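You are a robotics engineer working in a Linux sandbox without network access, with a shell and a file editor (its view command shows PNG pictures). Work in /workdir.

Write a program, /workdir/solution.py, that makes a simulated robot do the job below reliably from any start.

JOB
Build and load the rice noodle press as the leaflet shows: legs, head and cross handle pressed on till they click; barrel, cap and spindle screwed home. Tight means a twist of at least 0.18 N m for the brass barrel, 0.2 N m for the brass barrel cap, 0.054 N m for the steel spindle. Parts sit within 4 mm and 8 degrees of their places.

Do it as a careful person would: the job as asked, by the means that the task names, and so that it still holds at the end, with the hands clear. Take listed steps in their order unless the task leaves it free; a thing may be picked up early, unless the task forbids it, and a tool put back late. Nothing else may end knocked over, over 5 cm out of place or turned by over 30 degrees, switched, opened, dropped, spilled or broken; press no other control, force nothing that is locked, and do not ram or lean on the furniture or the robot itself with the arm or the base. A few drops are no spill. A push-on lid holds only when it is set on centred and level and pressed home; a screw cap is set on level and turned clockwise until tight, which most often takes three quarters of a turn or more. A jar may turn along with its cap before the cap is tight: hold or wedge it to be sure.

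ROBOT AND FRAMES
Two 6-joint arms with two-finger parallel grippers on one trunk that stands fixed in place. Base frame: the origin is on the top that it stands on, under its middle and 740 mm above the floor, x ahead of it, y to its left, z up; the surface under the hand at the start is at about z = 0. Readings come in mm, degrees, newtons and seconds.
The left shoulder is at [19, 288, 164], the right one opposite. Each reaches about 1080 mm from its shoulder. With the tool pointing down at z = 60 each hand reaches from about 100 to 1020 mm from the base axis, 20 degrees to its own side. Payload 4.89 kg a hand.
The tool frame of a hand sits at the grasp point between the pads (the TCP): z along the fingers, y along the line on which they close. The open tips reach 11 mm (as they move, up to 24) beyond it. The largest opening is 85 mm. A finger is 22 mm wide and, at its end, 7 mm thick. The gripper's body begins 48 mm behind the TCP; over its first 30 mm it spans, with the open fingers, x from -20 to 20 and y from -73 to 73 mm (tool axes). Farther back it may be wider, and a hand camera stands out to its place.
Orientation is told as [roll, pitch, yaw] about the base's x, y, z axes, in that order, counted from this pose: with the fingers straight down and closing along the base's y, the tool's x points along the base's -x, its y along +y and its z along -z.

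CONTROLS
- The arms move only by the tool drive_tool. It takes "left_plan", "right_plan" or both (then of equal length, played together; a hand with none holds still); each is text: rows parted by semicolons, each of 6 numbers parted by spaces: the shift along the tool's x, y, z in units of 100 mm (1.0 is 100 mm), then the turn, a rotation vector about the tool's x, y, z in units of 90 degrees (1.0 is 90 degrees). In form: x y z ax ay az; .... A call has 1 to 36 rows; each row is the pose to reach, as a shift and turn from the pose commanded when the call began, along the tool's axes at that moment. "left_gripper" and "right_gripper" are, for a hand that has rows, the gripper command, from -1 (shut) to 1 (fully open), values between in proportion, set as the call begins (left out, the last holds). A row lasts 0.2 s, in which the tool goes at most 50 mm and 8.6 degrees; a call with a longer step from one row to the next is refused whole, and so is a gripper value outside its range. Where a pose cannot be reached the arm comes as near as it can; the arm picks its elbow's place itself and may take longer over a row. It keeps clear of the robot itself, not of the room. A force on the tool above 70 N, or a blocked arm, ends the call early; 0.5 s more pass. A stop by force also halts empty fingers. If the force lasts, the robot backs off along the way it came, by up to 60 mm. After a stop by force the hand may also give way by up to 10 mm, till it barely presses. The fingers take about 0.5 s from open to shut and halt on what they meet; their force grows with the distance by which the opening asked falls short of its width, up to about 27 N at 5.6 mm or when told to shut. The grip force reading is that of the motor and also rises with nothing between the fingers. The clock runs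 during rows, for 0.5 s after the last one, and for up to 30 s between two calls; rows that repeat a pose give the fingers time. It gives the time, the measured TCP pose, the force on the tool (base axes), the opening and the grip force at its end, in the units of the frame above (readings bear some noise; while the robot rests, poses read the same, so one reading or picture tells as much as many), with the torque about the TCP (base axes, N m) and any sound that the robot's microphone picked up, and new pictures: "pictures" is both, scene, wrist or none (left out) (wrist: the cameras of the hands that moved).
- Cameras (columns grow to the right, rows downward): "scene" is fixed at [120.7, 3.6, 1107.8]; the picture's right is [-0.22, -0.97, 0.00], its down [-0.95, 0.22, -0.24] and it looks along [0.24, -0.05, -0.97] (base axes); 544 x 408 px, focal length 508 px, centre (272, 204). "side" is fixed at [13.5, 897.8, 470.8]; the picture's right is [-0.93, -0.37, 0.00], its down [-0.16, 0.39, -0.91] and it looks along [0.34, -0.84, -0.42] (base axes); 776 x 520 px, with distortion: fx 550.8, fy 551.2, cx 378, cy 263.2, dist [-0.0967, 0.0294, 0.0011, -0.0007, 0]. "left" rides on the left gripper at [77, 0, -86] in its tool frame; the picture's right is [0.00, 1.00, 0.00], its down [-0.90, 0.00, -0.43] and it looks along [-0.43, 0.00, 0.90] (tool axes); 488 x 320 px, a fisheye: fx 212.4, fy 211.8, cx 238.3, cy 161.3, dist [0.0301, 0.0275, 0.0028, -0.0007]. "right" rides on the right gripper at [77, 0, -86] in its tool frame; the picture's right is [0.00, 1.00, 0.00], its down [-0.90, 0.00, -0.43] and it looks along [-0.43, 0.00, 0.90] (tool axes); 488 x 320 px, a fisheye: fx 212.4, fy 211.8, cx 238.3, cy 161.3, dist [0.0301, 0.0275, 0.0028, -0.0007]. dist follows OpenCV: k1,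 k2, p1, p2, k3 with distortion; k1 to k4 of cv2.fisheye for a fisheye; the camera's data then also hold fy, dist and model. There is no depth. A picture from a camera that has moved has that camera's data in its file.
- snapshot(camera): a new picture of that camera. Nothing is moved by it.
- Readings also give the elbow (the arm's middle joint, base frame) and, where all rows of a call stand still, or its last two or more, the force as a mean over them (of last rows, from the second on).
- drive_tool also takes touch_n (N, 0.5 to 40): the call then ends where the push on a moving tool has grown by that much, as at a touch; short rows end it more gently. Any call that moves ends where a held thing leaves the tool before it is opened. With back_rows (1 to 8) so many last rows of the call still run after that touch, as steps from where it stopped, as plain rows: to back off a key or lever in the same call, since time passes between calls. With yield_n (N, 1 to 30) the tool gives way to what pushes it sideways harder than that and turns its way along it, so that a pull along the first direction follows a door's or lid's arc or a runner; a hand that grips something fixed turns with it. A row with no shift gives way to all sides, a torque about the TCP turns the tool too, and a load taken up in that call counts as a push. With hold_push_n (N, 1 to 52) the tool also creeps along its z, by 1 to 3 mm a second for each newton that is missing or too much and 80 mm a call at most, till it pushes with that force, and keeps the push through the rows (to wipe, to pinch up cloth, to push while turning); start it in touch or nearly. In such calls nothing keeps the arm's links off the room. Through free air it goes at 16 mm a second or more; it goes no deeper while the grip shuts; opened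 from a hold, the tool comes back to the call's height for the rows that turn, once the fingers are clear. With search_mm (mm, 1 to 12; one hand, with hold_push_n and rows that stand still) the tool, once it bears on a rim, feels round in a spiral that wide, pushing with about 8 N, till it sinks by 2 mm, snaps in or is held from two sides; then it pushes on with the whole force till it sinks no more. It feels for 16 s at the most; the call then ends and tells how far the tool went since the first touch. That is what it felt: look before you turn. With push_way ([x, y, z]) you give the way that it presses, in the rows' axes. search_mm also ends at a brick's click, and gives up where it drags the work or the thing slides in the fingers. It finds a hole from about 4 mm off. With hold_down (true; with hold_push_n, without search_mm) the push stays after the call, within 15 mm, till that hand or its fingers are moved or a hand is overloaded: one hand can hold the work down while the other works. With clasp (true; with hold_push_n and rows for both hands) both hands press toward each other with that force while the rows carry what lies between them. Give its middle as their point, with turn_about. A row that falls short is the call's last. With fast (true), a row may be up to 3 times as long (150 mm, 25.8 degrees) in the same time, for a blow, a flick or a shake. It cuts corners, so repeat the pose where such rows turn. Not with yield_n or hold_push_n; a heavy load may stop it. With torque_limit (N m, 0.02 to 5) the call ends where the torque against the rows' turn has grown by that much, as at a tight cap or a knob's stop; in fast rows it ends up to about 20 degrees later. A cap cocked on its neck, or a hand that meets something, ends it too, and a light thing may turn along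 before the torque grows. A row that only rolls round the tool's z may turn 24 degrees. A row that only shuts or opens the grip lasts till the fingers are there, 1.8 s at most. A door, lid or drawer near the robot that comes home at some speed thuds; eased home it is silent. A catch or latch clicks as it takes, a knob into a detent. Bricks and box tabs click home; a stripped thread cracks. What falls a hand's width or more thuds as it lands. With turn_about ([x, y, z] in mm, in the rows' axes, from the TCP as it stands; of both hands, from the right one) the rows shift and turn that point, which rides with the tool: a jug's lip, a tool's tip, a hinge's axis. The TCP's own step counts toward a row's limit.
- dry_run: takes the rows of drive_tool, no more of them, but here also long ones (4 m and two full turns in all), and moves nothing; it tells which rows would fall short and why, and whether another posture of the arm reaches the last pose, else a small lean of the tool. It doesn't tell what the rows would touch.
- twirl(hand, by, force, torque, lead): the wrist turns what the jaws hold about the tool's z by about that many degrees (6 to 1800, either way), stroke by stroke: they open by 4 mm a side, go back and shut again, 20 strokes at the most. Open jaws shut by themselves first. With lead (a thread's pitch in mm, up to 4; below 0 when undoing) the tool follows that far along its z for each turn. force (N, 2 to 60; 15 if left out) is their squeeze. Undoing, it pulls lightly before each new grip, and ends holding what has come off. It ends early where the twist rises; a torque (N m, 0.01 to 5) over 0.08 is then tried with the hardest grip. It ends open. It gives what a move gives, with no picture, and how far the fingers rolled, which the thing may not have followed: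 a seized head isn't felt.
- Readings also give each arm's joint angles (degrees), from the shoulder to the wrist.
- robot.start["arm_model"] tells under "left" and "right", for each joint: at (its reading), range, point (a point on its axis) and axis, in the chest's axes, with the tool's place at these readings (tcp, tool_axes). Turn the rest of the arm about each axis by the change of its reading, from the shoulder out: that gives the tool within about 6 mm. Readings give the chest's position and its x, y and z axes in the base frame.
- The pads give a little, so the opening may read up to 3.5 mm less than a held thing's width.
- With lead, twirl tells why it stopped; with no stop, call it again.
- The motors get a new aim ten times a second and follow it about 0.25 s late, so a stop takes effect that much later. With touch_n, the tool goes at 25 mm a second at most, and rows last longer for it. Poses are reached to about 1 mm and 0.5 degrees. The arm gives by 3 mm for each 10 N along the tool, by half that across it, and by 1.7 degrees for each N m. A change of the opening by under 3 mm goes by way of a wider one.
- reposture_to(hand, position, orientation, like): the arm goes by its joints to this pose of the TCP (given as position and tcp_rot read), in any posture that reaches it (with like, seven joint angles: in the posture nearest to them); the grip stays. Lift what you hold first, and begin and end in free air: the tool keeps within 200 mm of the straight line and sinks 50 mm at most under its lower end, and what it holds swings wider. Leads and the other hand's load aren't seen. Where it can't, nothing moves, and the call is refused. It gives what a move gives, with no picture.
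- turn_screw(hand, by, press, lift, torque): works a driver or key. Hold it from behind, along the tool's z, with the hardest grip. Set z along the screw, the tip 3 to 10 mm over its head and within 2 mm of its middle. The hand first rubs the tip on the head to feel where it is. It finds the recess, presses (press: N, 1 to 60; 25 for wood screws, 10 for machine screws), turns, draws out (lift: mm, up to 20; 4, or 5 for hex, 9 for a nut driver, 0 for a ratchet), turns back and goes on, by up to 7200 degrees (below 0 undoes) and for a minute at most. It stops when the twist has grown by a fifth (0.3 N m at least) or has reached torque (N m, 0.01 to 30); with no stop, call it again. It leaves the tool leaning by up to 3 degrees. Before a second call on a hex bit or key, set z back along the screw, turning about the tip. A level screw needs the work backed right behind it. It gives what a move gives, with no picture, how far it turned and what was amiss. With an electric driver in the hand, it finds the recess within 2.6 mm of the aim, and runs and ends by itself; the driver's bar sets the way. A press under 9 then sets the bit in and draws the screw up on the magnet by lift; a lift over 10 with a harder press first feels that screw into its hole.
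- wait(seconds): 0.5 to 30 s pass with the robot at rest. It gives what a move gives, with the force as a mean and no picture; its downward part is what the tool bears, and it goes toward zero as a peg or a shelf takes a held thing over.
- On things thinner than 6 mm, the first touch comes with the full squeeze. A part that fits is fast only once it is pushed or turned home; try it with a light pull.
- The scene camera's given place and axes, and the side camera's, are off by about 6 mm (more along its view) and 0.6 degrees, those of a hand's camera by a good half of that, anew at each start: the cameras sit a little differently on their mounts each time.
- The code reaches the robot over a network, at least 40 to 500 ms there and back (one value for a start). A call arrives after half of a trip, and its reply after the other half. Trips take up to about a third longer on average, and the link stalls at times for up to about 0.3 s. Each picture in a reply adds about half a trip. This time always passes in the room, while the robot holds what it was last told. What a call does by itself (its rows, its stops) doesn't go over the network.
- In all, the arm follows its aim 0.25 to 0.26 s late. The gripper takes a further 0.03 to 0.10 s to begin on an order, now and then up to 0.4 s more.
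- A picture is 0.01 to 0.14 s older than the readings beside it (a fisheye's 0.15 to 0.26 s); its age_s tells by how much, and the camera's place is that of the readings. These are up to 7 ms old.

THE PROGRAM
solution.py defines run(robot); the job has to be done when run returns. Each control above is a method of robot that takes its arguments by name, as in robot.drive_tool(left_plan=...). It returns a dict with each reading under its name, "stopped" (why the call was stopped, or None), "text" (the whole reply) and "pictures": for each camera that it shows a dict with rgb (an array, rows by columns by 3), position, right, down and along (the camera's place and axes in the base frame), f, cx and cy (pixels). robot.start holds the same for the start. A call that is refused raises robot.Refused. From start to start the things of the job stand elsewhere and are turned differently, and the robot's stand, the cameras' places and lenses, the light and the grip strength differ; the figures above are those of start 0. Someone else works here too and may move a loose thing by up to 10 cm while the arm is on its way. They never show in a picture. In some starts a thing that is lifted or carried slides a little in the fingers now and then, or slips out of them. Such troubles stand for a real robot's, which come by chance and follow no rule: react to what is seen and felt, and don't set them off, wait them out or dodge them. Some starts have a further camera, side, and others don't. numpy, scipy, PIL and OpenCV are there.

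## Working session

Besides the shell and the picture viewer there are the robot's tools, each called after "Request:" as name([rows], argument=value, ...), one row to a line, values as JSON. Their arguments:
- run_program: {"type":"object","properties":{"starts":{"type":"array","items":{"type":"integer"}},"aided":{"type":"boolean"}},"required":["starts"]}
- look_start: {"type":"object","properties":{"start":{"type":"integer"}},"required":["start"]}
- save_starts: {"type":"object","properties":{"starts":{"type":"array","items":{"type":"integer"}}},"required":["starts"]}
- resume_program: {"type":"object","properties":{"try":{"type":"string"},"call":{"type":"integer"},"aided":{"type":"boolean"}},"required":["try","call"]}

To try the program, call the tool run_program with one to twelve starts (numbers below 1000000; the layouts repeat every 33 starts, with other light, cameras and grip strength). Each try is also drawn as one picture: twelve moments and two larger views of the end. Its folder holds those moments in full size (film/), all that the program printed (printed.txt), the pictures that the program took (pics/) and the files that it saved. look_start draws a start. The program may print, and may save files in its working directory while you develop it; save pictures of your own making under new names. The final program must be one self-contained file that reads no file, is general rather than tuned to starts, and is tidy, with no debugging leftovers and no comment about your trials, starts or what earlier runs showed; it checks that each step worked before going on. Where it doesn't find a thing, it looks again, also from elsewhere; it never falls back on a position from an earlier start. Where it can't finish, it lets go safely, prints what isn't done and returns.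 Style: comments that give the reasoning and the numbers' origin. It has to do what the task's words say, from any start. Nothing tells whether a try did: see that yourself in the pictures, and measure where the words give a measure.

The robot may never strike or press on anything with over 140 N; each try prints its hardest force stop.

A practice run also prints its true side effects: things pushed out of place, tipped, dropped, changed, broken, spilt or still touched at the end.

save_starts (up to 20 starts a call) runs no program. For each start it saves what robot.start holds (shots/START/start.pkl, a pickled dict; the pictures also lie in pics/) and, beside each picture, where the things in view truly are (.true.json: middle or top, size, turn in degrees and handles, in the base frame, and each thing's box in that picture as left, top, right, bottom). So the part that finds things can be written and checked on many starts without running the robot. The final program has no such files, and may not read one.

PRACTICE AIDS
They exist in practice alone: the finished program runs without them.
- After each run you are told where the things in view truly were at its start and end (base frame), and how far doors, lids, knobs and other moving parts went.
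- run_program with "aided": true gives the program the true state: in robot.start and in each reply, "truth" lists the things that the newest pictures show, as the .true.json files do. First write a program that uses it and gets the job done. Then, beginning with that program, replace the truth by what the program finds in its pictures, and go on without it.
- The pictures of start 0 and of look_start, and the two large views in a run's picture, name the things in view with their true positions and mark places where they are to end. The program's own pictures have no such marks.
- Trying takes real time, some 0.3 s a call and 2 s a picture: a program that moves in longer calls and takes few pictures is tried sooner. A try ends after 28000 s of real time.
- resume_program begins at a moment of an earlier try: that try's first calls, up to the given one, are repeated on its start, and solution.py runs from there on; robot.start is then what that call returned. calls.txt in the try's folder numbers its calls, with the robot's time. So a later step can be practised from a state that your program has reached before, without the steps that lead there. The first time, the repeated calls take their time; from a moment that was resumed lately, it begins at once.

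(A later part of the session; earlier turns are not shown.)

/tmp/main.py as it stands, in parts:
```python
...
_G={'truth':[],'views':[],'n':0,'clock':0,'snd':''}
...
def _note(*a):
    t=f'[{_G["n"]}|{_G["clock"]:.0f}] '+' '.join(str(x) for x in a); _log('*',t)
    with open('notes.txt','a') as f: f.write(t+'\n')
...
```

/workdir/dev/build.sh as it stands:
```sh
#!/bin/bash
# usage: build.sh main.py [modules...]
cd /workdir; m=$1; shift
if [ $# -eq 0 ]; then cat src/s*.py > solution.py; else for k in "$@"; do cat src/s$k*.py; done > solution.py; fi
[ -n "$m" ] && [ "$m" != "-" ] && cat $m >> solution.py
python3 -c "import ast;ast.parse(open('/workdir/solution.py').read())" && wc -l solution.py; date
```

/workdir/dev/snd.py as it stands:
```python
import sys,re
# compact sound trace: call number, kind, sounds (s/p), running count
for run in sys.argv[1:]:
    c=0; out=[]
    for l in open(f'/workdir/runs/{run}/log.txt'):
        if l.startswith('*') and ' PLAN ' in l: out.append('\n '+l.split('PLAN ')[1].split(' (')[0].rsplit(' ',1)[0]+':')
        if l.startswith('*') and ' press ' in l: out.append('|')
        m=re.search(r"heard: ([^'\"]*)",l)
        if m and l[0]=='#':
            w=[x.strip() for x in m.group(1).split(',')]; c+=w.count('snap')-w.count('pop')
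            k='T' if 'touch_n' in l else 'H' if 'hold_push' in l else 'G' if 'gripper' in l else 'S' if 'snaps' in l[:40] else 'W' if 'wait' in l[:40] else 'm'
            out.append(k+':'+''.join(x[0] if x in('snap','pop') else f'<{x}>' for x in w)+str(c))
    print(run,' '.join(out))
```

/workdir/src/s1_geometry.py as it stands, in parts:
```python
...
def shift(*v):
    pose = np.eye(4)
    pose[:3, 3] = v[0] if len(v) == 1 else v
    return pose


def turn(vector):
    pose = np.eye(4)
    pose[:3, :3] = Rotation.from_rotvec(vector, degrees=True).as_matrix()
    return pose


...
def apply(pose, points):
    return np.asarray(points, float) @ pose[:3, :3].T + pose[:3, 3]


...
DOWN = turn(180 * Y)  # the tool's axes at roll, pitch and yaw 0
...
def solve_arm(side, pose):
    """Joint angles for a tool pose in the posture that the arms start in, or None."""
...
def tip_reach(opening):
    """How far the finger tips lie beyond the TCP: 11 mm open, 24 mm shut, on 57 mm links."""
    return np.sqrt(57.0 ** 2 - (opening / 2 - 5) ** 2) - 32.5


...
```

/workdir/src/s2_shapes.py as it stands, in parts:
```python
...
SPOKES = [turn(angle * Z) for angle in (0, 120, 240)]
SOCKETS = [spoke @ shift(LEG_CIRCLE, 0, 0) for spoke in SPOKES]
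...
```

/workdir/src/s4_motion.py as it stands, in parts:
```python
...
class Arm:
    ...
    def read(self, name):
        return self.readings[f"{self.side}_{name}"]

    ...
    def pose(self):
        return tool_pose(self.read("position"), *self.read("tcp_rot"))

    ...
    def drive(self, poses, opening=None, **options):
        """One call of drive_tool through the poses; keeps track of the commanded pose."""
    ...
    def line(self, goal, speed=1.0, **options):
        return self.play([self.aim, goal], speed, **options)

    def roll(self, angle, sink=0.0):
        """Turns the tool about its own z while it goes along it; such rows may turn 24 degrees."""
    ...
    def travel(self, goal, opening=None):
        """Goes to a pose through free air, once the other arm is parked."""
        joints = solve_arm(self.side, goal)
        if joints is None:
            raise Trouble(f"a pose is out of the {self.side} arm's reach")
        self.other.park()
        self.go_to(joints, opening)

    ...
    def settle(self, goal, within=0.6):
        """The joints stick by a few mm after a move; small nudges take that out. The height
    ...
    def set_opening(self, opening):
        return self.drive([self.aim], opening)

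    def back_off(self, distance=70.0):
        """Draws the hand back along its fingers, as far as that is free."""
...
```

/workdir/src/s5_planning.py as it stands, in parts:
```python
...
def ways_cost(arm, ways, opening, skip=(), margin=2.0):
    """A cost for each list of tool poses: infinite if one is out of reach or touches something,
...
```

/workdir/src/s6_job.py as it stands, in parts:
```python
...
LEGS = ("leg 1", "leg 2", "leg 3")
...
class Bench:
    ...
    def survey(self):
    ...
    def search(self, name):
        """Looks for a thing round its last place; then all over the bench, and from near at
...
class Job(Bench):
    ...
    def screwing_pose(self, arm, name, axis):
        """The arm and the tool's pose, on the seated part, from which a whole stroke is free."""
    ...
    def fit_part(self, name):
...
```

```bash
cd /workdir; for s in 0 1 2 3 13 14 28 30; do echo "== $s"; awk '/screwed spindle/{f=1} f' runs/030_start$s/notes.txt | grep -E "TWIST|FINAL|PULL|aside|press" | sed -E 's/^\[[0-9]+\|[0-9]+\] //; s/press \[[^]]* ([0-9]+)\.\] ([0-9]+) ([-+]*) -> [0-9]/p\1:\3/; s/TWIST/\n T/; s/FINAL/\n FINAL/' | tr '\n' ' ' | sed 's/  T /\n T /g; s/ FINAL/\nFINAL/'; echo; done
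```

```text
== 0
p210:+++ p82: p82: p82: 
 T after spindle come[] grip[---] twist[] release[] 0.37 p210:++-+ p82:+-+ p82: p82:-+ 
 T after 7N on spindle come[] grip[-] twist[--] release[] 0.41 p157:+++ p210: p82: p82:-+ p82: 
 T after 7N on cap come[] grip[---] twist[] release[] 0.39 p157:++ p210:+-+ p82: p82: p82: p216:+ p82: p82:- p82:+ p216:-+ p82: p82:  
FINAL True net 4 PULL HANDLE - aside  
 T end come[] grip[---] twist[] release[] 0.4 
== 1
p209: p82:-+++ p80: p82: 
 T after spindle come[] grip[-] twist[--] release[] 0.51 p209:+++ p82: p80: p82:-+ 
 T after 7N on spindle come[] grip[] twist[---] release[] 0.44 p157:+++ p209: p82: p80: p82:-+ 
 T after 7N on cap come[] grip[] twist[---] release[] 0.39 p157:+++ p209: p82: p80:+ p82: p215:+ p82: p80: p82:  
FINAL True net 3 PULL HANDLE - aside  
 T end come[] grip[] twist[---] release[] 0.41 
== 2
p210: p83:- p82:+ p82: p210: p83: 
 T after spindle come[] grip[-] twist[--] release[] 0.28 p210:++++ p83: p82: p82: 
 T after 7N on spindle come[] grip[-] twist[---] release[] 0.23 p158:+++ p210: p83: p82: p82:-+ 
 T after 7N on cap come[] grip[---] twist[] release[] 0.22 p158:++ p210:+ p83: p82: p82: p216:+ p83: p82: p82:  
FINAL True net 4 PULL HANDLE --++- aside  
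 T end come[] grip[-] twist[--] release[] 0.22 
== 3
p210:+++ p82: p82: p82: 
 T after spindle come[] grip[---] twist[] release[] 0.36 p210:++++ p82: p82: p82: 
 T after 7N on spindle come[] grip[--] twist[--] release[] 0.36 p158:++++ p210: p82: p82: p82: 
 T after 7N on cap come[] grip[] twist[----] release[] 0.38 p158:+++ p210: p82: p82: p82: p216:+--++ p82: p82:-+ p82:  
FINAL True net 4 PULL HANDLE -- aside  
 T end come[] grip[-+-] twist[-] release[] 0.35 
== 13
p210:+++ p82: p82: p82: 
 T after spindle come[] grip[] twist[---] release[] 0.4 p210:+++ p82: p82:-+ p82: 
 T after 7N on spindle come[] grip[] twist[---] release[] 0.38 p157:++ p210:+ p82: p82: p82: 
 T after 7N on cap come[] grip[-] twist[--] release[] 0.38 p157:++ p210: p82:+- p82: p82: p210: p82:+- p82:+ p82: p216: p82: p82: p82:- p216: p82:+- p82:--++ p82: p216:+ p82:  
FINAL True net 4 PULL HANDLE -- aside  
 T end come[] grip[-] twist[-] release[] 0.41 
== 14
p210: p82: p82: p81: 
 T after spindle come[] grip[-] twist[--] release[] 0.34 p210:+++ p82:- p82:+ p81: p210: p82: 
 T after 7N on spindle come[] grip[] twist[---] release[] 0.28 p157:++ p210:--+++ p82: p82: p81: 
 T after 7N on cap come[] grip[] twist[---] release[] 0.3 p157:++ p210:+ p82: p82:-+ p81: p215: p82: p82: p81:  
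FINAL True net 4 PULL HANDLE - aside  
 T end come[] grip[--] twist[-] release[] 0.26 
== 28
p210: p82:+-++ p82: p82: 
 T after spindle come[] grip[-] twist[--] release[] 0.44 p210:++++ p82: p82: p82: 
 T after 7N on spindle come[] grip[-] twist[---] release[] 0.4 p157:++++ p210: p82: p82: p82:- p210: p82: p82: p82:+ 
 T after 7N on cap come[] grip[---] twist[-] release[] 0.4 p157:+++ p210: p82: p82: p82:+ p215: p82: p82: p82:  
FINAL True net 5 PULL HANDLE - aside  
 T end come[] grip[-] twist[---] release[] 0.4 
== 30
p210:+ p82:--+ p82:+ p82: p210: p82: 
 T after spindle come[] grip[---] twist[] release[] 0.4 p210:++ p82:+- p82:+ p82: p210:--+ p82:+ p82:-+ p82: 
 T after 7N on spindle come[] grip[] twist[---] release[] 0.33 p158:+++- p210:+- p82:+-+ p82: p82: p210: 
 T after 7N on cap come[] grip[] twist[---] release[] 0.34 p158:++ p210: p82: p82:+ p82:+ p216: p82:- p82: p82: p216: p82:+  
FINAL True net 5 PULL HANDLE - aside  
 T end come[] grip[---] twist[-] release[] 0.42 
```

```bash
cd /workdir && for s in 0 1 2 3 13 14 28 30; do python3 dev/snd.py 030_start$s | grep -E "^ (head|barrel|cap|spindle)" | awk '{n=index($0,"|"); s=substr($0,1,n); k=split(s,a," "); t=substr($0,n+1,70); print $1,a[k-2],a[k-1],"|",t}' | sed "s/^/$s /"; done; grep -n "TWIST after spindle" -B32 runs/030_start14/log.txt | cut -c1-260 | tail -34
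```

```text
0 head:   |  head: T:s4 
0 barrel: m:ppp0 T:ssss4 |  | | | 
0 cap: G:pp0 T:sss3 |  | | | 
0 spindle: m:pp0 T:sss3 |  | | | G:ppp0 T:ss2 m:ps2 | T:sp2 m:s3 | | T:p2 m:s3 | G:p2 m:pp0 T:ss
1 head: head: T:ppps1 |  T:s2 | T:s3 | T:s4 | 
1 barrel: m:ppp0 T:ssss4 |  | | | 
1 cap: m:ppp0 T:sss3 |  T:s4 | | | 
1 spindle: G:s2 m:ppsp0 |  T:pss1 m:s2 | | | G:p1 m:pp-1 T:sss2 | | | T:p1 m:s2 | m:ppp-1 T:sss2
2 head:   |  head: T:s4 
2 barrel: m:psp1 W:ps1 |  T:sp1 | T:s2 | T:s3 | T:s4 | | 
2 cap: G:pp0 T:ssss4 |  | | | 
2 spindle: W:ss2 G:s3 |  T:p2 | T:s3 | | | | G:p2 m:pp0 T:ssss4 | | | | G:p3 m:ppp0 T:sss3 | |
3 head: head: T:ppps1 |  T:s2 | T:s3 | T:s4 | 
3 barrel: m:pppp0 T:ssss4 |  | | | 
3 cap: T:ss2 m:s3 |  | | | 
3 spindle: m:ppp0 T:sss3 |  | | | G:ppp0 T:ssss4 | | | | G:pp2 m:pp0 T:ssss4 | | | | | m:pppp0 T:
13 head: head: T:ppps1 |  T:s2 | T:s3 | T:s4 | 
13 barrel:   |  barrel: 
13 barrel: m:pppp0 T:ssss4 |  | | | 
13 cap: m:p0 T:ss2 |  T:s3 | | T:p2 | T:s3 | | | T:p2 | 
13 spindle: T:s1 m:ss3 |  | | | m:ppp0 T:sss3 | | T:p2 m:s3 | | m:ppp0 T:ss2 | T:s3 | | | | G:p
14 head:   |  head: T:s4 
14 barrel: m:pp0 T:ssss4 |  | T:p3 | | | T:p2 | T:s3 | | 
14 cap: G:s1 T:s2 |  | T:s3 | | 
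14 spindle: W:ss2 W:s3 |  | | | G:p2 m:pp0 T:sss3 | T:p2 | T:s3 | | | | m:ppp0 T:ss2 | G:pps1 T
28 head:   |  head: 
28 head:   |  head: T:s4 
28 barrel: m:ppp0 T:ss2 |  | T:s3 m:p2 | | | T:p1 | | T:s2 m:p1 | 
28 cap: T:s1 m:s2 |  T:s3 | | | 
28 spindle: W:s3 m:ppps1 |  T:spss3 | | | G:p2 m:pp0 T:ssss4 | | | | G:p3 m:ppp0 T:ssss4 | | | | 
30 head: head: T:pps2 |  T:s3 | T:s4 | T:p3 | | | | T:s4 | 
30 barrel: m:p0 T:sss3 |  | T:s4 | T:p3 | | | | | 
30 cap: G:pp0 T:sss3 |  | | | 
30 spindle: G:s2 T:s3 |  T:pp1 m:s2 | m:s3 | | | | G:ppp0 T:s1 m:s2 | T:sp2 | T:s3 | | T:pp1 m
594-#439 t=818.6 r2.0 drive right_plan=7r[-0 0 0.46 0 -0 -0] | [279.9, 23.2, 236.8] [0.1, -0.1, 30.1] F[-0.2, 0.2, 0.3] T0.04 w0.1 f18.0 
595-#440 t=820.6 r3.4 drive touch_n=7 right_plan=18r[0 0 0.16 0 -0 0] | [280.4, 23.2, 234.2] [0.1, -0.1, 30.1] F[0.1, 0.1, 1.0] T-0.02 w0.1 f18.6 ["stopped in row 8 (right hand): the force on the tool changed by as much as was asked; the commanded pose now lie
596-#441 t=822.8 r3.1 drive right_plan=8r[-0.00311 -0.00193 -0.499 0.00111 0.00111 0.00111] | [280.9, 22.9, 284.0] [0.1, -0.1, 30.1] F[-0.9, 0.0, -0.1] T0.03 w0.1 f18.1 
597-* [441|823] press [281.  23. 210.] 7  -> 0
598-#442 t=825.5 r2.7 drive right_plan=8r[-0.627 -0.373 1.27 -0 0 0] right_gripper=-1.0 | [354.3, 22.7, 156.7] [0.1, -0.1, 30.1] F[-0.2, -0.9, 0.1] T0.01 w0.1 f18.4 
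599-#443 t=827.5 r2.1 drive right_plan=7r[-0 -0 0.46 0 -0 -0] | [354.2, 22.0, 110.4] [0.1, -0.1, 30.1] F[-0.1, 0.5, 0.0] T0.0 w0.1 f18.2 
600-#444 t=829.4 r2.4 drive touch_n=7 right_plan=18r[0 0 0.16 -0 0 0] | [354.0, 22.1, 107.0] [0.1, -0.1, 30.1] F[-0.4, -0.2, 0.8] T-0.01 w0.1 f17.9 ["stopped in row 7 (right hand): the force on the tool changed by as much as was asked; the commanded pose now l
601-#445 t=831.6 r4.0 drive right_plan=8r[0.00139 0.00218 -0.496 0.00111 0.00111 0.00111] | [353.9, 22.2, 156.0] [0.1, -0.1, 30.1] F[-0.2, -0.9, -0.6] T0.03 w0.1 f17.7 
602-* [445|832] press [354.  22.  82.] 7  -> 0
603-#446 t=834.8 r3.4 drive right_plan=10r[1.25 0.0004 0.00389 -0 0 0] right_gripper=-1.0 | [246.2, -41.2, 156.8] [0.0, -0.1, 29.9] F[0.1, -0.1, 0.0] T0.01 w0.1 f18.0 
604-#447 t=836.8 r1.9 drive right_plan=7r[-0 0 0.46 0 -0 -0] | [245.5, -40.6, 110.5] [-0.1, 0.1, 29.9] F[0.1, 0.3, -0.1] T0.0 w0.1 f18.1 
605-#448 t=839.0 r3.8 drive touch_n=7 right_plan=18r[0 0 0.16 0 -0 0] | [245.7, -39.8, 107.2] [-0.1, 0.1, 29.9] F[-0.8, 0.2, -0.8] T-0.02 w0.1 f18.3 ["stopped in row 8 (right hand): the force on the tool changed by as much as was asked; the commanded pose now 
606-#449 t=841.2 r3.0 drive right_plan=8r[0.00277 -0.00458 -0.49 -0.00111 -0.00111 -0.00111] | [245.3, -40.1, 156.4] [-0.1, 0.1, 29.9] F[-0.3, 0.7, 0.7] T0.04 w0.1 f17.6 
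607-* [449|841] press [246. -40.  82.] 7  -> 0
608-#450 t=845.6 r4.0 drive right_plan=14r[-0.624 1.08 0.00923 -0 0 -0.667] right_gripper=-1.0 | [246.0, 84.1, 155.6] [0.0, 0.1, 89.8] F[0.0, -0.7, 0.6] T0.04 w0.1 f17.9 
609-#451 t=847.5 r1.6 drive right_plan=7r[0 -0 0.46 0 -0 -0] | [246.1, 83.8, 109.0] [0.0, 0.1, 89.8] F[0.1, 0.1, -0.7] T-0.02 w0.1 f17.5 
610-#452 t=849.5 r3.0 drive touch_n=7 right_plan=18r[0 0 0.16 0 0 0] | [245.0, 84.3, 107.0] [0.0, 0.1, 89.8] F[-0.2, 0.0, 1.0] T0.01 w0.1 f18.4 ["stopped in row 7 (right hand): the force on the tool changed by as much as was asked; the commanded pose now lies 
611-#453 t=851.7 r2.7 drive right_plan=8r[-0.00105 -0.00764 -0.483 0 -0.00111 -0.00222] | [245.9, 84.1, 155.6] [0.0, 0.0, 90.3] F[0.3, 0.6, -0.9] T-0.03 w0.1 f18.4 
612-* [453|852] press [246.  84.  81.] 7  -> 0
613-#454 t=857.6 r5.6 drive right_plan=22r[4.84 -0.442 -3.85 0 0 1] | [292.2, -400.1, 538.6] [0.1, 0.0, 0.3] F[-0.3, 0.1, 1.2] T0.02 w0.1 f18.1 
614-#455 t=861.9 r3.9 drive left_plan=16r[0.0761 -3.78 2.95 -0 -0 -0] left_gripper=0.6941176470588235 | [283.0, 20.1, 245.6] [-0.1, 0.3, -0.3] F[0.2, -0.3, -0.5] T-0.01 w72.4 f0.1 
615-#456 t=866.0 r4.2 drive touch_n=6 left_plan=12r[0 -0 0.75 0 0 -0] | [282.8, 21.0, 170.5] [-0.1, 0.3, -0.3] F[0.1, -0.4, -0.8] T0.03 w72.4 f0.1 
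616-#457 t=866.7 r1.0 drive left_plan=1r[0.00285 0.00355 0.00159 0 0 0] | [282.8, 21.0, 170.6] [-0.1, 0.3, -0.3] F[0.4, -1.2, -0.1] T0.02 w72.4 f0.1 
617-#458 t=867.5 r1.0 drive left_plan=1r[0.00285 0.00355 0.00229 0 0 0] | [281.8, 21.4, 170.5] [-0.2, 0.2, -0.3] F[0.7, -0.6, 0.7] T0.01 w72.4 f0.0 
618-#459 t=868.3 r1.2 drive left_plan=1r[-0.00416 0.00079 0.00157 0 0 0] | [282.7, 21.0, 170.5] [-0.1, 0.3, -0.3] F[0.2, 0.1, 0.1] T0.0 w72.4 f0.0 
619-#460 t=869.8 r4.9 drive left_plan=1r[0 0 0 0 0 0] left_gripper=-1.0 | [282.8, 21.4, 170.6] [-0.1, 0.2, -0.2] F[1.9, -0.3, 0.2] T0.01 w59.2 f22.7 ['heard: pop']
620-#461 t=870.7 r3.9 drive left_plan=2r[0 0 0 -0 0 0.333] | [282.9, 21.3, 170.7] [-0.1, 0.2, -29.2] F[0.7, -0.2, 2.7] T0.49 w58.3 f21.5 ['heard: pop, pop']
621-#462 t=872.3 r4.2 drive left_plan=5r[0 0 -0.025 0 0 0] | [282.7, 21.4, 170.9] [-0.1, 0.2, -29.5] F[0.1, -1.1, -5.7] T0.34 w58.3 f21.6 
622-#463 t=873.9 r5.0 drive left_plan=5r[0 0 0.025 0 0 0] | [282.9, 21.2, 170.8] [-0.1, 0.2, -29.6] F[-0.3, -0.7, 2.8] T0.27 w58.3 f21.1 
623-#464 t=874.9 r2.4 drive left_plan=1r[0 0 0 0 0 0] left_gripper=0.6941176470588235 | [282.8, 21.2, 169.5] [-0.1, 0.2, -30.1] F[0.0, 0.3, 0.8] T0.03 w72.2 f0.1 
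624-#465 t=877.3 r3.6 drive left_plan=9r[0 0 -0.7 0 0 0] | [283.1, 21.5, 239.8] [-0.1, 0.2, -30.1] F[1.0, -0.1, -0.2] T-0.04 w72.3 f0.0 
625-#466 t=879.8 r3.4 wait seconds=2 
626:* [466|880] TWIST after spindle come[] grip[-] twist[--] release[] 0.34
```

```bash
cd /workdir && cat > dev/presses.py <<'E'
import sys,re
import numpy as np
# per stage: press spots with sounds (during press / during retreat), running count
for run in sys.argv[1:]:
    c=0; out=[]; cur=''; legs=[]
    for l in open(f'/workdir/runs/{run}/log.txt'):
        if l.startswith('*') and (' seated ' in l or 'TWIST' in l):
            n=l.split('] ')[1].split(' err')[0].replace('seated ','')[:5]; out.append(f'\n  {n}={c}:'); cur=''
        m=re.search(r"heard: ([^'\"]*)",l)
        if m and l[0]=='#':
            w=[x.strip() for x in m.group(1).split(',')]; c+=w.count('snap')-w.count('pop')
            cur+=('' if 'touch_n' in l else '~')+''.join({'snap':'+','pop':'-'}.get(x,'?') for x in w)
        if l.startswith('*') and ' press ' in l:
            p=np.array([float(v) for v in re.search(r'press \[([^\]]*)\]',l).group(1).split()])
            if p[2]<88:
                k=next((i for i,q in enumerate(legs) if np.hypot(*(q-p)[:2])<20),None)
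                if k is None: legs.append(p); k=len(legs)-1
                n='cba'[k%3]
            else: n='T'
            out.append(n+cur); cur=''
    print(run,re.sub(r'\n  [^\n]*:(?= ?\n|$)','',' '.join(out)).replace('\n  ','; '))
E
python3 dev/presses.py 030_start{0,1,2,3,13,14,28,30} 029_start{0,1,3,11,14,20,30} 028_start27| cut -c1-620
```

```text
030_start0 ; leg 1=0: c+      ; barre=0: T++++ b a c   ; cap=0: T+++ b a c ; spind=0: T+++ b a c ; TWIST=0: T++~-+ b+-~+ a c-~+ ; TWIST=0: T+++ T b a-~+ c ; TWIST=0: T~++ T~+-+ b a c ; handl=3: T+ b a- c~+ T-~+ b a 
030_start1     ; head=1: T c+ b+ a+  ; barre=0: T++++ c b a  ; pisto=2: T c+ b a ; cap=0: T+++ c+ b a ; spind=0: T c-++~+ b a ; TWIST=-1: T+++ c b a-~+ ; TWIST=-1: T+++ T c b a-~+ ; TWIST=-1: T+++ T c b+ a ; handl=2: T+ c b a 
030_start2       ; barre=1: T c+- b+ a+ T+ c   ; cap=0: T++++ c b a ; spind=3: T c- b+ a T c ; TWIST=0: T++++ c b a ; TWIST=0: T+++ T c b a-~+ ; TWIST=0: T++ T~+ c b a ; handl=3: T+ c b a 
030_start3     ; head=1: T c+ b+ a+  ; barre=0: T++++ c b a   ; cap=0: T++~+ c b a ; spind=0: T+++ c b a ; TWIST=0: T++++ c b a ; TWIST=0: T++++ T c b a ; TWIST=0: T++~+ T c b a ; handl=3: T+--~++ c b-~+ a 
030_start13     ; head=1: T c+ b+ a+  ; barre=0: T++++ c b a   ; cap=0: T++ c+ b a- T+ c b a- ; spind=0: T+~++ c b a ; TWIST=0: T+++ c b-~+ a ; TWIST=0: T++ T+ c b a ; TWIST=0: T++ T c+~- b a T c+~- b+ a ; handl=4: T c b a- T c+~- b~--++ a T+ c 
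030_start14       ; barre=0: T++++ c b- a T c- b+ a   ; cap=1: T+ c b+ a ; spind=3: T c b a ; TWIST=0: T+++ c- b+ a T c ; TWIST=0: T++ T~--+++ c b a ; TWIST=0: T+~+ T~+ c b-~+ a ; handl=4: T c b a 
030_start28       ; barre=0: T++ c b+~- a T c- b a+~- ; dough=1: T c+ b+~- a T c b  ; cap=0: T+~+ c+ b a ; spind=1: T c+-++ b a ; TWIST=0: T++++ c b a ; TWIST=0: T++++ T c b a- T c b a+ ; TWIST=0: T+++ T c b a+ ; handl=5: T c b a 
030_start30     ; head=2: T c+ b+ a- T c b a+  ; barre=0: T+++ c b+ a- T c b a   ; cap=0: T+++ c b a ; spind=2: T+ c--~+ b~+ a T c ; TWIST=0: T+~+ c+- b+ a T--~+ c+ b-~+ a ; TWIST=0: T++~+- T+- c+-~+ b a T ; TWIST=0: T++ T c b+ a+ ; handl=5: T c- b a T c+ 
029_start0     ; head=3: T c+     ; cap=1: T+++ ; spind=0: T+++ c b+
029_start1       ; barre=0: T+++ c b+   ; cap=0: T++++ ; spind=2: T+ c-~+ b a T---~++ c+-~+ b a T-~-+ c+-~+ b a ; handl=2: T++ c b a T c b a T c b a T---~+++ c--~++ b a- T+ c-~+ b a T c--~++ b a-~+ T- c+ b a
029_start3       ; barre=0: T++++   ; cap=1: T++++ ; spind=1: T++ c+~- b a+ 
029_start11       ; barre=4: T   ; cap=1: T c+- b+ a ; spind=-1: T+++~- c+ b a T c b a T c-~+ b-~+ a-~+ ; handl=2: T+-~+ c-~+ b-~+ a-~+ T c b-~+ a T c b-~+ a-~+ T--~+ c~+ b--~++ a-~+ T c b a T c b-~+ a T--~++ c b a
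029_start14     ; head=3: T c b+  ; barre=0: T++++   ; cap=0: T+++ c b+ ; spind=3: T--~++ c- b+ a T-~+ c b a T-~+ c b a-~+ ; handl=3: T+ c b a T c-~+ b a-~+ T c b--~++ a-~+ T-~+ c b a T c b a T c b a T--~+-+ c+-~+ b a
029_start20       ; barre=0: T++ c b+ a+ T   ; cap=0: T++++ ; spind=1: T c+-++ b- a+-~+ T- c+ b a-~+ T c b a ; handl=0: T++ c b a T c b a- T+ c b-~+ a-~+ T---~++ c~+ b a-~+ T c b a T---~+++ c b a-~+ T c b a
029_start30       ; barre=0: T+++ c b+   ; cap=0: T++++ ; spind=-1: T++ c+ b a T c b a- T+ c-~+ b--~+ a+ ; handl=3: T-- c++ b a T c-~+ b a T c-~+ b- a+ T-- c++ b a- T+ c-~-+ b+ a-~+ T c b-~+ a T- c+-~+- b+-~+ a
028_start27     ; head =3: T c+    ; pisto=2: T c+ b+ ; cap T=0: T+~+ c+ b- a+ T---~++ c+ b a T c b a- T~+ c b a ; spind=0: T+++ c+ ; handl=5: T c b a
```

```bash
cd /workdir
cat > dev/main_click2.py <<'E'


# ---- click experiment 2
def _since(b): return _G['snd'][b:]
def _net(t): return t.count('+')-t.count('-')
def _spot(s,arm,point,opening):
    tools=[shift(point)@turn(yaw*Z)@DOWN@shift(0,0,-tip_reach(opening)) for yaw in range(0,360,30)]
    ways=[[shift(0,0,4)@t,shift(0,0,50)@t] for t in tools]
    costs=ways_cost(arm,ways,opening)
    far=[np.abs(solve_arm(arm.side,t)-arm.joints).max()/4 if np.isfinite(c) else 0 for t,c in zip(tools,costs)]
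    k=np.argmin(costs+far)
    return ways[k] if np.isfinite(costs[k]) else None
def _ramp(s,arm,point,opening,forces):
    w=_spot(s,arm,point,opening)
    if w is None: return 'X'
    near,away=w; arm.travel(away,opening); arm.line(near,0.3); arm.settle(near); out=[]
    b=len(_G['snd']); arm.line(shift(0,0,-12)@near,0.02,touch_n=2.5); out.append(_since(b)); top=arm.aim; z0=arm.pose[2,3]
    for f in forces:
        b=len(_G['snd']); arm.drive([shift(0,0,-0.3*f)@top]*2)
        if _since(b): F=arm.read('contact_force'); out.append(f'{_since(b)}@{F[2]:.0f}/{np.hypot(F[0],F[1]):.0f}')
    b=len(_G['snd']); arm.line(shift(0,0,2)@top,0.05,rest=0); arm.line(away,0.4)
    if _since(b): out.append('~'+_since(b))
    return '('+' '.join(x for x in out if x)+')'
def _grab(s,arm):
    a,home=s.screwing_pose(arm,'barrel',shift(*s.things['base'].pose[:2,3],86))
    a.travel(shift(0,0,50)@home,62); a.line(home,0.2); a.settle(home); return a,home
def _build(s):
    s.survey()
    for name in (*LEGS,'head','barrel'): s.fit_part(name)
    arm=next(a for a in s.arms if not a.parked); base=s.things['base'].pose; c=base[:3,3]*(X+Y)
    legs=[apply(base@k,(0,0,83)) for k in SOCKETS]; spokes=[apply(base@k,(50,0,82)) for k in SPOKES]
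    top=lambda F:_ramp(s,arm,c+154*Z,40,F)
    LIGHT,HARD=(3,6,9),(3,6,10,16,24,34)
    def lift():
        a,home=_grab(s,arm); b=len(_G['snd']); a.set_opening(0); out='g'+_since(b)
        for up in (2,4,7,12):
            b=len(_G['snd']); a.line(shift(0,0,up)@home,0.05); out+=f' u{_since(b)}@{a.read("contact_force")[2]:.0f}'
        b=len(_G['snd']); a.line(shift(0,0,-5)@home,0.05,touch_n=18); out+=' d'+_since(b)
        b=len(_G['snd']); a.set_opening(62); a.back_off(50); return '('+out+' r'+_since(b)+')'
    def counter():
        a,home=_grab(s,arm); b=len(_G['snd']); a.set_opening(48); a.roll(-3,2); out=_since(b)
        b=len(_G['snd']); a.set_opening(62); a.back_off(50); return '('+out+' r'+_since(b)+')'+top(LIGHT)
    steps={'T':lambda:top(LIGHT),'TH':lambda:top(HARD),'L':lambda:''.join(_ramp(s,arm,p,0,LIGHT) for p in legs),
           'LH':lambda:''.join(_ramp(s,arm,p,0,HARD[:5]) for p in legs),'S':lambda:''.join(_ramp(s,arm,p,0,HARD[:4]) for p in spokes),'lift':lift,'counter':counter}
    orders=[('T','L','TH','LH','S','lift'),('TH','L','lift','L'),('L','T','S','counter','L'),('T','L','counter','lift','L')]
    k0=int(c[0])
    for k in range(8):
        a,home=_grab(s,arm); b=len(_G['snd']); a.set_opening(0); a.roll(30,1); a.set_opening(62); t=_since(b); a.back_off(50)
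        low=min(_net(t[:i]) for i in range(len(t)+1)); zero=b+next(i for i in range(len(t)+1) if _net(t[:i])==low)
        out=f'twist[{_since(b)}]'
        for name in orders[(k+k0)%4]:
            out+=f' {name}{steps[name]()}={_net(_since(zero))}'
            if _net(_since(zero))>=4: break
        _note('TRIAL',out)
        if _G['clock']>1100: break
Job.build=_build
E
cat dev/main_dev.py dev/main_click2.py > /tmp/main.py; dev/build.sh /tmp/main.py
```

```text
2093 solution.py
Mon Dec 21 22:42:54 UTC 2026
```

Request:
run_program(starts=[6,14,20,27,15,12])

```text
start 6: the program ran to its end; ended at 1164 s after 705 calls; force stops 0; side effects: none; picture: runs/031_start6/film.png
truly, at the start (base frame, mm): noodle press base middle [347.0, 19.0, 11.0], turned -88.0 degrees; noodle dish middle [220.0, 227.0, 21.0], turned 21.0 degrees; pierced brass disc middle [252.0, -174.0, 23.0], turned -86.0 degrees; rice dough roll middle [502.0, -287.0, 17.0], turned 137.0 degrees; wooden piston middle [270.0, -271.0, 25.0], turned 88.0 degrees; steel leg middle [428.0, 357.0, 50.0], turned -88.0 degrees; steel leg middle [430.0, 287.0, 50.0], turned -88.0 degrees; steel leg middle [432.0, 217.0, 50.0], turned -88.0 degrees; three-armed press head middle [228.0, 406.0, 24.0], turned 89.0 degrees; brass barrel middle [337.0, -209.0, 46.0], turned 45.0 degrees; brass barrel cap middle [305.0, -429.0, 11.0], turned -57.0 degrees; steel spindle middle [210.0, -246.0, 32.0], turned 59.0 degrees; cross handle middle [346.0, -313.0, 27.0], turned -86.0 degrees; noodle press leaflet middle [636.0, 89.0, 133.0], turned -91.0 degrees; press barrel board middle [348.0, -258.0, 17.0], turned -86.0 degrees; press frame board middle [339.0, 304.0, 12.0], turned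 -88.0 degrees
truly, at the end (base frame, mm): noodle press base middle [348.0, 19.0, 11.0], turned -88.0 degrees; noodle dish middle [220.0, 227.0, 21.0], turned 21.0 degrees; pierced brass disc middle [252.0, -174.0, 23.0], turned -86.0 degrees; rice dough roll middle [502.0, -287.0, 17.0], turned 137.0 degrees; wooden piston middle [270.0, -271.0, 25.0], turned 88.0 degrees; steel leg middle [314.0, -44.0, 47.0], turned -123.0 degrees; steel leg middle [309.0, 80.0, 47.0], turned -102.0 degrees; steel leg middle [420.0, 22.0, 47.0], turned -97.0 degrees; three-armed press head middle [339.0, 4.0, 86.0], turned 152.0 degrees; brass barrel middle [347.0, 20.0, 121.0], turned 64.0 degrees; brass barrel cap middle [305.0, -429.0, 11.0], turned -57.0 degrees; steel spindle middle [210.0, -246.0, 32.0], turned 59.0 degrees; cross handle middle [346.0, -313.0, 27.0], turned -86.0 degrees

start 14: the program ran to its end; ended at 1207 s after 714 calls; force stops 0; side effects: none; picture: runs/031_start14/film.png
truly, at the start (base frame, mm): noodle press base middle [282.0, 21.0, 11.0], turned -90.0 degrees; noodle dish middle [313.0, 212.0, 21.0], turned 106.0 degrees; pierced brass disc middle [238.0, -150.0, 23.0], turned -90.0 degrees; rice dough roll middle [165.0, -141.0, 17.0], turned -93.0 degrees; wooden piston middle [211.0, -384.0, 20.0], turned 34.0 degrees; steel leg middle [418.0, 360.0, 50.0], turned -90.0 degrees; steel leg middle [418.0, 290.0, 50.0], turned -90.0 degrees; steel leg middle [418.0, 220.0, 50.0], turned -90.0 degrees; three-armed press head middle [281.0, 379.0, 24.0], turned 37.0 degrees; brass barrel middle [220.0, -277.0, 46.0], turned 99.0 degrees; brass barrel cap middle [439.0, -378.0, 19.0], turned -18.0 degrees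; steel spindle middle [384.0, -243.0, 44.0], turned -169.0 degrees; cross handle middle [323.0, -295.0, 27.0], turned -90.0 degrees; noodle press leaflet middle [622.0, -40.0, 133.0], turned -86.0 degrees; press frame board middle [328.0, 310.0, 12.0], turned -90.0 degrees
truly, at the end (base frame, mm): noodle press base middle [282.0, 21.0, 11.0], turned -90.0 degrees; noodle dish middle [313.0, 212.0, 21.0], turned 106.0 degrees; pierced brass disc middle [238.0, -150.0, 23.0], turned -90.0 degrees; rice dough roll middle [165.0, -141.0, 17.0], turned -93.0 degrees; wooden piston middle [211.0, -384.0, 20.0], turned 34.0 degrees; steel leg middle [354.0, 21.0, 47.0], turned -116.0 degrees; steel leg middle [246.0, -41.0, 47.0], turned -125.0 degrees; steel leg middle [247.0, 84.0, 47.0], turned -108.0 degrees; three-armed press head middle [273.0, 37.0, 86.0], turned 31.0 degrees; brass barrel middle [283.0, 21.0, 121.0], turned 100.0 degrees; brass barrel cap middle [439.0, -378.0, 19.0], turned -18.0 degrees; steel spindle middle [384.0, -243.0, 44.0], turned -169.0 degrees; cross handle middle [323.0, -295.0, 27.0], turned -90.0 degrees

start 20: the program ran to its end; ended at 1218 s after 658 calls; force stops 0; side effects: none; picture: runs/031_start20/film.png
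truly, at the start (base frame, mm): noodle press base middle [306.0, 35.0, 11.0], turned -85.0 degrees; noodle dish middle [531.0, 395.0, 9.0], turned 169.0 degrees; pierced brass disc middle [256.0, -147.0, 23.0], turned -92.0 degrees; rice dough roll middle [498.0, -257.0, 17.0], turned 24.0 degrees; wooden piston middle [212.0, -361.0, 25.0], turned 118.0 degrees; steel leg middle [436.0, 373.0, 50.0], turned -99.0 degrees; steel leg middle [425.0, 304.0, 50.0], turned -99.0 degrees; steel leg middle [415.0, 235.0, 50.0], turned -99.0 degrees; three-armed press head middle [254.0, 381.0, 24.0], turned -71.0 degrees; brass barrel middle [411.0, -249.0, 46.0], turned 141.0 degrees; brass barrel cap middle [146.0, -126.0, 11.0], turned 113.0 degrees; steel spindle middle [499.0, -371.0, 10.0], turned -133.0 degrees; cross handle middle [335.0, -295.0, 27.0], turned -92.0 degrees; noodle press leaflet middle [620.0, 61.0, 133.0], turned -88.0 degrees; press barrel board middle [342.0, -240.0, 17.0], turned -92.0 degrees; press frame board middle [340.0, 338.0, 12.0], turned -99.0 degrees
truly, at the end (base frame, mm): noodle press base middle [306.0, 35.0, 11.0], turned -85.0 degrees; noodle dish middle [531.0, 395.0, 9.0], turned 169.0 degrees; pierced brass disc middle [256.0, -147.0, 23.0], turned -92.0 degrees; rice dough roll middle [498.0, -257.0, 17.0], turned 24.0 degrees; wooden piston middle [212.0, -361.0, 25.0], turned 118.0 degrees; steel leg middle [275.0, -30.0, 47.0], turned -153.0 degrees; steel leg middle [265.0, 94.0, 47.0], turned -131.0 degrees; steel leg middle [378.0, 41.0, 47.0], turned -116.0 degrees; three-armed press head middle [323.0, 36.0, 85.0], turned -85.0 degrees; brass barrel middle [305.0, 35.0, 120.0], turned 160.0 degrees; brass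 barrel cap middle [146.0, -126.0, 11.0], turned 113.0 degrees; steel spindle middle [499.0, -371.0, 10.0], turned -133.0 degrees; cross handle middle [335.0, -295.0, 27.0], turned -92.0 degrees

start 27: the program ran to its end; ended at 1215 s after 715 calls; force stops 0; side effects: none; picture: runs/031_start27/film.png
truly, at the start (base frame, mm): noodle press base middle [283.0, 37.0, 11.0], turned -90.0 degrees; noodle dish middle [275.0, 219.0, 21.0], turned -111.0 degrees; pierced brass disc middle [238.0, -150.0, 23.0], turned -90.0 degrees; rice dough roll middle [324.0, -148.0, 29.0], turned -49.0 degrees; wooden piston middle [271.0, -233.0, 25.0], turned -110.0 degrees; steel leg middle [394.0, 369.0, 50.0], turned -85.0 degrees; steel leg middle [400.0, 299.0, 50.0], turned -85.0 degrees; steel leg middle [406.0, 229.0, 50.0], turned -85.0 degrees; three-armed press head middle [319.0, 487.0, 20.0], turned -20.0 degrees; brass barrel middle [435.0, -203.0, 46.0], turned 127.0 degrees; brass barrel cap middle [510.0, -293.0, 11.0], turned 58.0 degrees; steel spindle middle [172.0, -311.0, 32.0], turned 40.0 degrees; cross handle middle [323.0, -295.0, 27.0], turned -90.0 degrees; noodle press leaflet middle [608.0, 82.0, 133.0], turned -88.0 degrees; press barrel board middle [328.0, -240.0, 17.0], turned -90.0 degrees; press frame board middle [309.0, 311.0, 12.0], turned -85.0 degrees
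truly, at the end (base frame, mm): noodle press base middle [283.0, 38.0, 11.0], turned -91.0 degrees; noodle dish middle [275.0, 219.0, 21.0], turned -111.0 degrees; pierced brass disc middle [238.0, -150.0, 23.0], turned -90.0 degrees; rice dough roll middle [324.0, -148.0, 29.0], turned -49.0 degrees; wooden piston middle [271.0, -233.0, 25.0], turned -110.0 degrees; steel leg middle [246.0, -24.0, 47.0], turned -129.0 degrees; steel leg middle [247.0, 100.0, 47.0], turned -107.0 degrees; steel leg middle [355.0, 37.0, 47.0], turned -105.0 degrees; three-armed press head middle [301.0, 38.0, 85.0], turned -90.0 degrees; brass barrel middle [283.0, 38.0, 120.0], turned 156.0 degrees; brass barrel cap middle [510.0, -293.0, 11.0], turned 58.0 degrees; steel spindle middle [172.0, -311.0, 32.0], turned 40.0 degrees; cross handle middle [323.0, -295.0, 27.0], turned -90.0 degrees
truly, parts that move: brown carton right wall turns from 90 (shut) to 0 (open) degrees: 2 at the start, 2 to 2 on the way, 2 at the end

start 15: the program ran to its end; ended at 322 s after 125 calls; force stops 0; side effects: none; picture: runs/031_start15/film.png
truly, at the start (base frame, mm): noodle press base middle [341.0, -86.0, 11.0], turned -87.0 degrees; noodle dish middle [154.0, 188.0, 16.0], turned 46.0 degrees; pierced brass disc middle [238.0, -250.0, 23.0], turned -90.0 degrees; rice dough roll middle [402.0, -490.0, 17.0], turned -179.0 degrees; wooden piston middle [229.0, -354.0, 25.0], turned 101.0 degrees; steel leg middle [400.0, 257.0, 50.0], turned -87.0 degrees; steel leg middle [404.0, 187.0, 50.0], turned -87.0 degrees; steel leg middle [408.0, 117.0, 50.0], turned -87.0 degrees; three-armed press head middle [532.0, 252.0, 12.0], turned -94.0 degrees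; brass barrel middle [391.0, -263.0, 46.0], turned -11.0 degrees; brass barrel cap middle [250.0, -513.0, 11.0], turned 85.0 degrees; steel spindle middle [387.0, -424.0, 44.0], turned 79.0 degrees; cross handle middle [323.0, -395.0, 27.0], turned -90.0 degrees; press barrel board middle [328.0, -340.0, 17.0], turned -90.0 degrees; noodle press leaflet middle [644.0, -159.0, 133.0], turned -87.0 degrees; press frame board middle [313.0, 202.0, 12.0], turned -87.0 degrees
truly, at the end (base frame, mm): noodle press base middle [341.0, -86.0, 11.0], turned -87.0 degrees; noodle dish middle [154.0, 188.0, 16.0], turned 46.0 degrees; pierced brass disc middle [238.0, -250.0, 23.0], turned -90.0 degrees; rice dough roll middle [402.0, -490.0, 17.0], turned -179.0 degrees; wooden piston middle [229.0, -354.0, 25.0], turned 101.0 degrees; steel leg middle [400.0, 257.0, 50.0], turned -87.0 degrees; steel leg middle [404.0, 187.0, 50.0], turned -87.0 degrees; steel leg middle [408.0, 117.0, 50.0], turned -87.0 degrees; three-armed press head middle [532.0, 252.0, 12.0], turned -94.0 degrees; brass barrel middle [391.0, -263.0, 46.0], turned -11.0 degrees; brass barrel cap middle [250.0, -513.0, 11.0], turned 85.0 degrees; steel spindle middle [387.0, -424.0, 44.0], turned 79.0 degrees; cross handle middle [323.0, -395.0, 27.0], turned -90.0 degrees
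Not done: the spindle is nowhere to be seen. Not yet in the press: leg 1, leg 2, leg 3, dish, head, disc, barrel, dough, piston, cap, spindle, handle.

start 12: the program ran to its end; ended at 1190 s after 676 calls; force stops 0; side effects: none; picture: runs/031_start12/film.png
truly, at the start (base frame, mm): noodle press base middle [300.0, -78.0, 11.0], turned -94.0 degrees; noodle dish middle [280.0, 278.0, 21.0], turned 90.0 degrees; pierced brass disc middle [252.0, -237.0, 23.0], turned -89.0 degrees; rice dough roll middle [337.0, -285.0, 29.0], turned -115.0 degrees; wooden piston middle [219.0, -447.0, 25.0], turned -43.0 degrees; steel leg middle [429.0, 270.0, 50.0], turned -95.0 degrees; steel leg middle [423.0, 200.0, 50.0], turned -95.0 degrees; steel leg middle [417.0, 130.0, 50.0], turned -95.0 degrees; three-armed press head middle [133.0, 205.0, 15.0], turned 91.0 degrees; brass barrel middle [503.0, -340.0, 34.0], turned 66.0 degrees; brass barrel cap middle [156.0, -244.0, 11.0], turned 175.0 degrees; steel spindle middle [341.0, -227.0, 44.0], turned -140.0 degrees; cross handle middle [339.0, -381.0, 27.0], turned -89.0 degrees; noodle press leaflet middle [621.0, -29.0, 133.0], turned -99.0 degrees; press barrel board middle [343.0, -326.0, 17.0], turned -89.0 degrees; press frame board middle [335.0, 228.0, 12.0], turned -95.0 degrees
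truly, at the end (base frame, mm): noodle press base middle [300.0, -78.0, 11.0], turned -94.0 degrees; noodle dish middle [280.0, 278.0, 21.0], turned 90.0 degrees; pierced brass disc middle [252.0, -237.0, 23.0], turned -89.0 degrees; rice dough roll middle [337.0, -285.0, 29.0], turned -115.0 degrees; wooden piston middle [219.0, -447.0, 25.0], turned -43.0 degrees; steel leg middle [260.0, -138.0, 47.0], turned -132.0 degrees; steel leg middle [269.0, -13.0, 47.0], turned -110.0 degrees; steel leg middle [372.0, -84.0, 47.0], turned -90.0 degrees; three-armed press head middle [290.0, -93.0, 85.0], turned 146.0 degrees; brass barrel middle [300.0, -78.0, 120.0], turned 92.0 degrees; brass barrel cap middle [156.0, -244.0, 11.0], turned 175.0 degrees; steel spindle middle [341.0, -227.0, 44.0], turned -140.0 degrees; cross handle middle [339.0, -381.0, 27.0], turned -89.0 degrees
```

```bash
cd /workdir; for s in 6 14 20 27 12; do echo == $s; grep TRIAL runs/031_start$s/notes.txt | sed -E 's/^\[[0-9]+\|[0-9]+\] TRIAL //'; done
```

```text
== 6
twist[] T()=0 L(+@4/1 ~-)(+)(+@3/1)=2 counter(- r)(++)=3 lift(g u-@-5 u@-4 u-@-6 u@-6 d- r+++)=3 L(- +@3/1)(~-)(-)=1
twist[++---] T()=0 L(+ -@2/1 +@5/3)(+@4/0)(+@1/1)=3 TH(--@10/4 -@16/5 ~++)=2 LH(- +@5/2)()(+ -@3/2 +@6/2 ~-)=2 S(+)()()=3 lift(g u@-2 u@-8 u---@-6 u@-5 d+ r)=1
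twist[-] TH(+@7/1 -@14/3 ~+)=1 L()(+ --@3/1 +@6/1)(+ ~-)=1 lift(g++- u-@-3 u@-5 u@-6 u@-6 d- r+)=1 L(~-)(+ ~-)(+)=1
twist[++---] L(+@4/1)(+ -@3/1 ~+)(+ -@2/1 +@6/0)=3 T()=3 S(+)()()=4
twist[----] T()=0 L(+@6/1 ~-)(+)(+ ~-)=1 counter(++ r)()=3 lift(g u---@-4 u@-6 u@-6 u@-7 d r)=0 L(+ -@3/0 +@6/2)(+ ~-)(+ -@3/0 +@5/1)=2
== 14
twist[+-] L(+)(+@0/1 ~-)(+@4/1)=2 T(+)=3 S(+@5/1)()()=4
twist[----] T()=0 L(+)(+)(+)=3 counter( r)()=3 lift(g-- u@-6 u-@-5 u@-6 u@-6 d+ r-)=0 L(+)(+)(+)=3
twist[---] T()=0 L(+)(+)(+@4/1)=3 TH(---@23/5 ~++)=2 LH()(+)(- +@4/1)=3 S(+@4/1)()()=4
twist[----] TH(++@8/2 --@21/6 ~+)=1 L(+)()(+)=3 lift(g-- u@-6 u@-7 u@-5 u@-6 d- r+)=1 L()(+)(+)=3
twist[---] L(+ -@2/1 +@5/2)(+ -@2/1 +@5/3 ~-)(+@3/1)=2 T(+)=3 S(+@8/1)()()=4
twist[----] T()=0 L(+)(+)(+)=3 counter(--- r+)(++)=3 lift(g- u@-5 u@-6 u-@-5 u@-6 d-+ r+)=2 L()(+)()=3
== 20
twist[] TH(+@6/1 -+@10/1 -@22/7 ~++)=2 L(~-)()(+@5/1)=2 lift(g u@-4 u@-5 u@-6 u@-6 d-- r+)=1 L()(+)(+)=3
twist[---] L(+@3/1)(+@3/1)(+)=3 T()=3 S(+)()()=4
twist[----] T()=0 L(+@4/1)(+@2/0 ~-)(+)=2 counter(- r+)(+@5/1)=3 lift(g u@-6 u---@-6 u@-6 u@-6 d+ r)=1 L(+)(-@2/1 +@6/1)(+)=3
twist[---] T()=0 L(+)(+@4/1 ~-)(+)=2 TH(+ ---@22/5 ~++)=2 LH()(+@3/1 ~-)(~-)=1 S(+)()()=2 lift(g-- u+@-6 u@-7 u@-5 u@-6 d++ r)=3
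twist[---] TH(++@8/2 --@12/1 +@18/3 ~++-)=2 L()(~-)(+)=2 lift(g+ u---@-5 u@-5 u@-6 u@-6 d+ r+)=2 L()(+)(~-)=2
== 27
twist[] L(+)(+)(+ -@2/1 +@3/1 ~-)=2 T(+- +@5/0)=3 S(+)()()=4
twist[----] T()=0 L(+@1/1)(+ -@4/2 +@5/1)(+)=3 counter(-- r+)(- +@3/0 +@4/1 ~-)=2 lift(g u--@-4 u@-4 u@-6 u@-5 d+ r)=1 L(+)(+)(- +@3/1)=3
twist[---] T()=0 L(+ ~-)(+@3/1)(+)=2 TH(+ ---@18/5 +@25/6)=1 LH(+@3/1)(+)(~-)=2 S(+)()()=3 lift(g u@-2 u@-7 u-@-5 u@-6 d+ r)=3
twist[---] TH(+@5/1 -@15/6 ~++)=2 L(~-)()(+)=2 lift(g--+ u+@-3 u@-7 u@-6 u@-6 d-+ r-+)=2 L()(+)(~-)=2
twist[+---] L(+)(+@5/2)(+)=3 T(--@7/3 ~+)=2 S(+)()()=3 counter( r)()=3 L()(+)()=4
== 12
twist[] T(+@5/1 ~+)=2 L(-@3/0 +@5/1)(+)(~-)=2 counter(+ r)()=3 lift(g u@-2 u@-4 u@-5 u@-6 d--- r)=0 L(+ ~-)(+)(+)=2
twist[--] T()=0 L(+)(+)(+)=3 TH(--@28/6 ~++)=3 LH(~-)()(-@3/2 +@6/1)=2 S(++)()()=4
twist[----] TH(++@8/0 +@13/4)=3 L()()()=3 lift(g-- u@-5 u@-5 u@-5 u@-6 d++- r)=2 L(+)(- +@2/1)()=3
twist[---] L(+)(+)(+)=3 T()=3 S(+)()()=4
twist[----] T(+@5/0 ~+)=2 L()()(+)=3 counter(--- r)(++)=2 lift(g+ u@-3 u---@-5 u@-6 u@-5 d r++)=2 L(- +@2/1)(+)()=3
```

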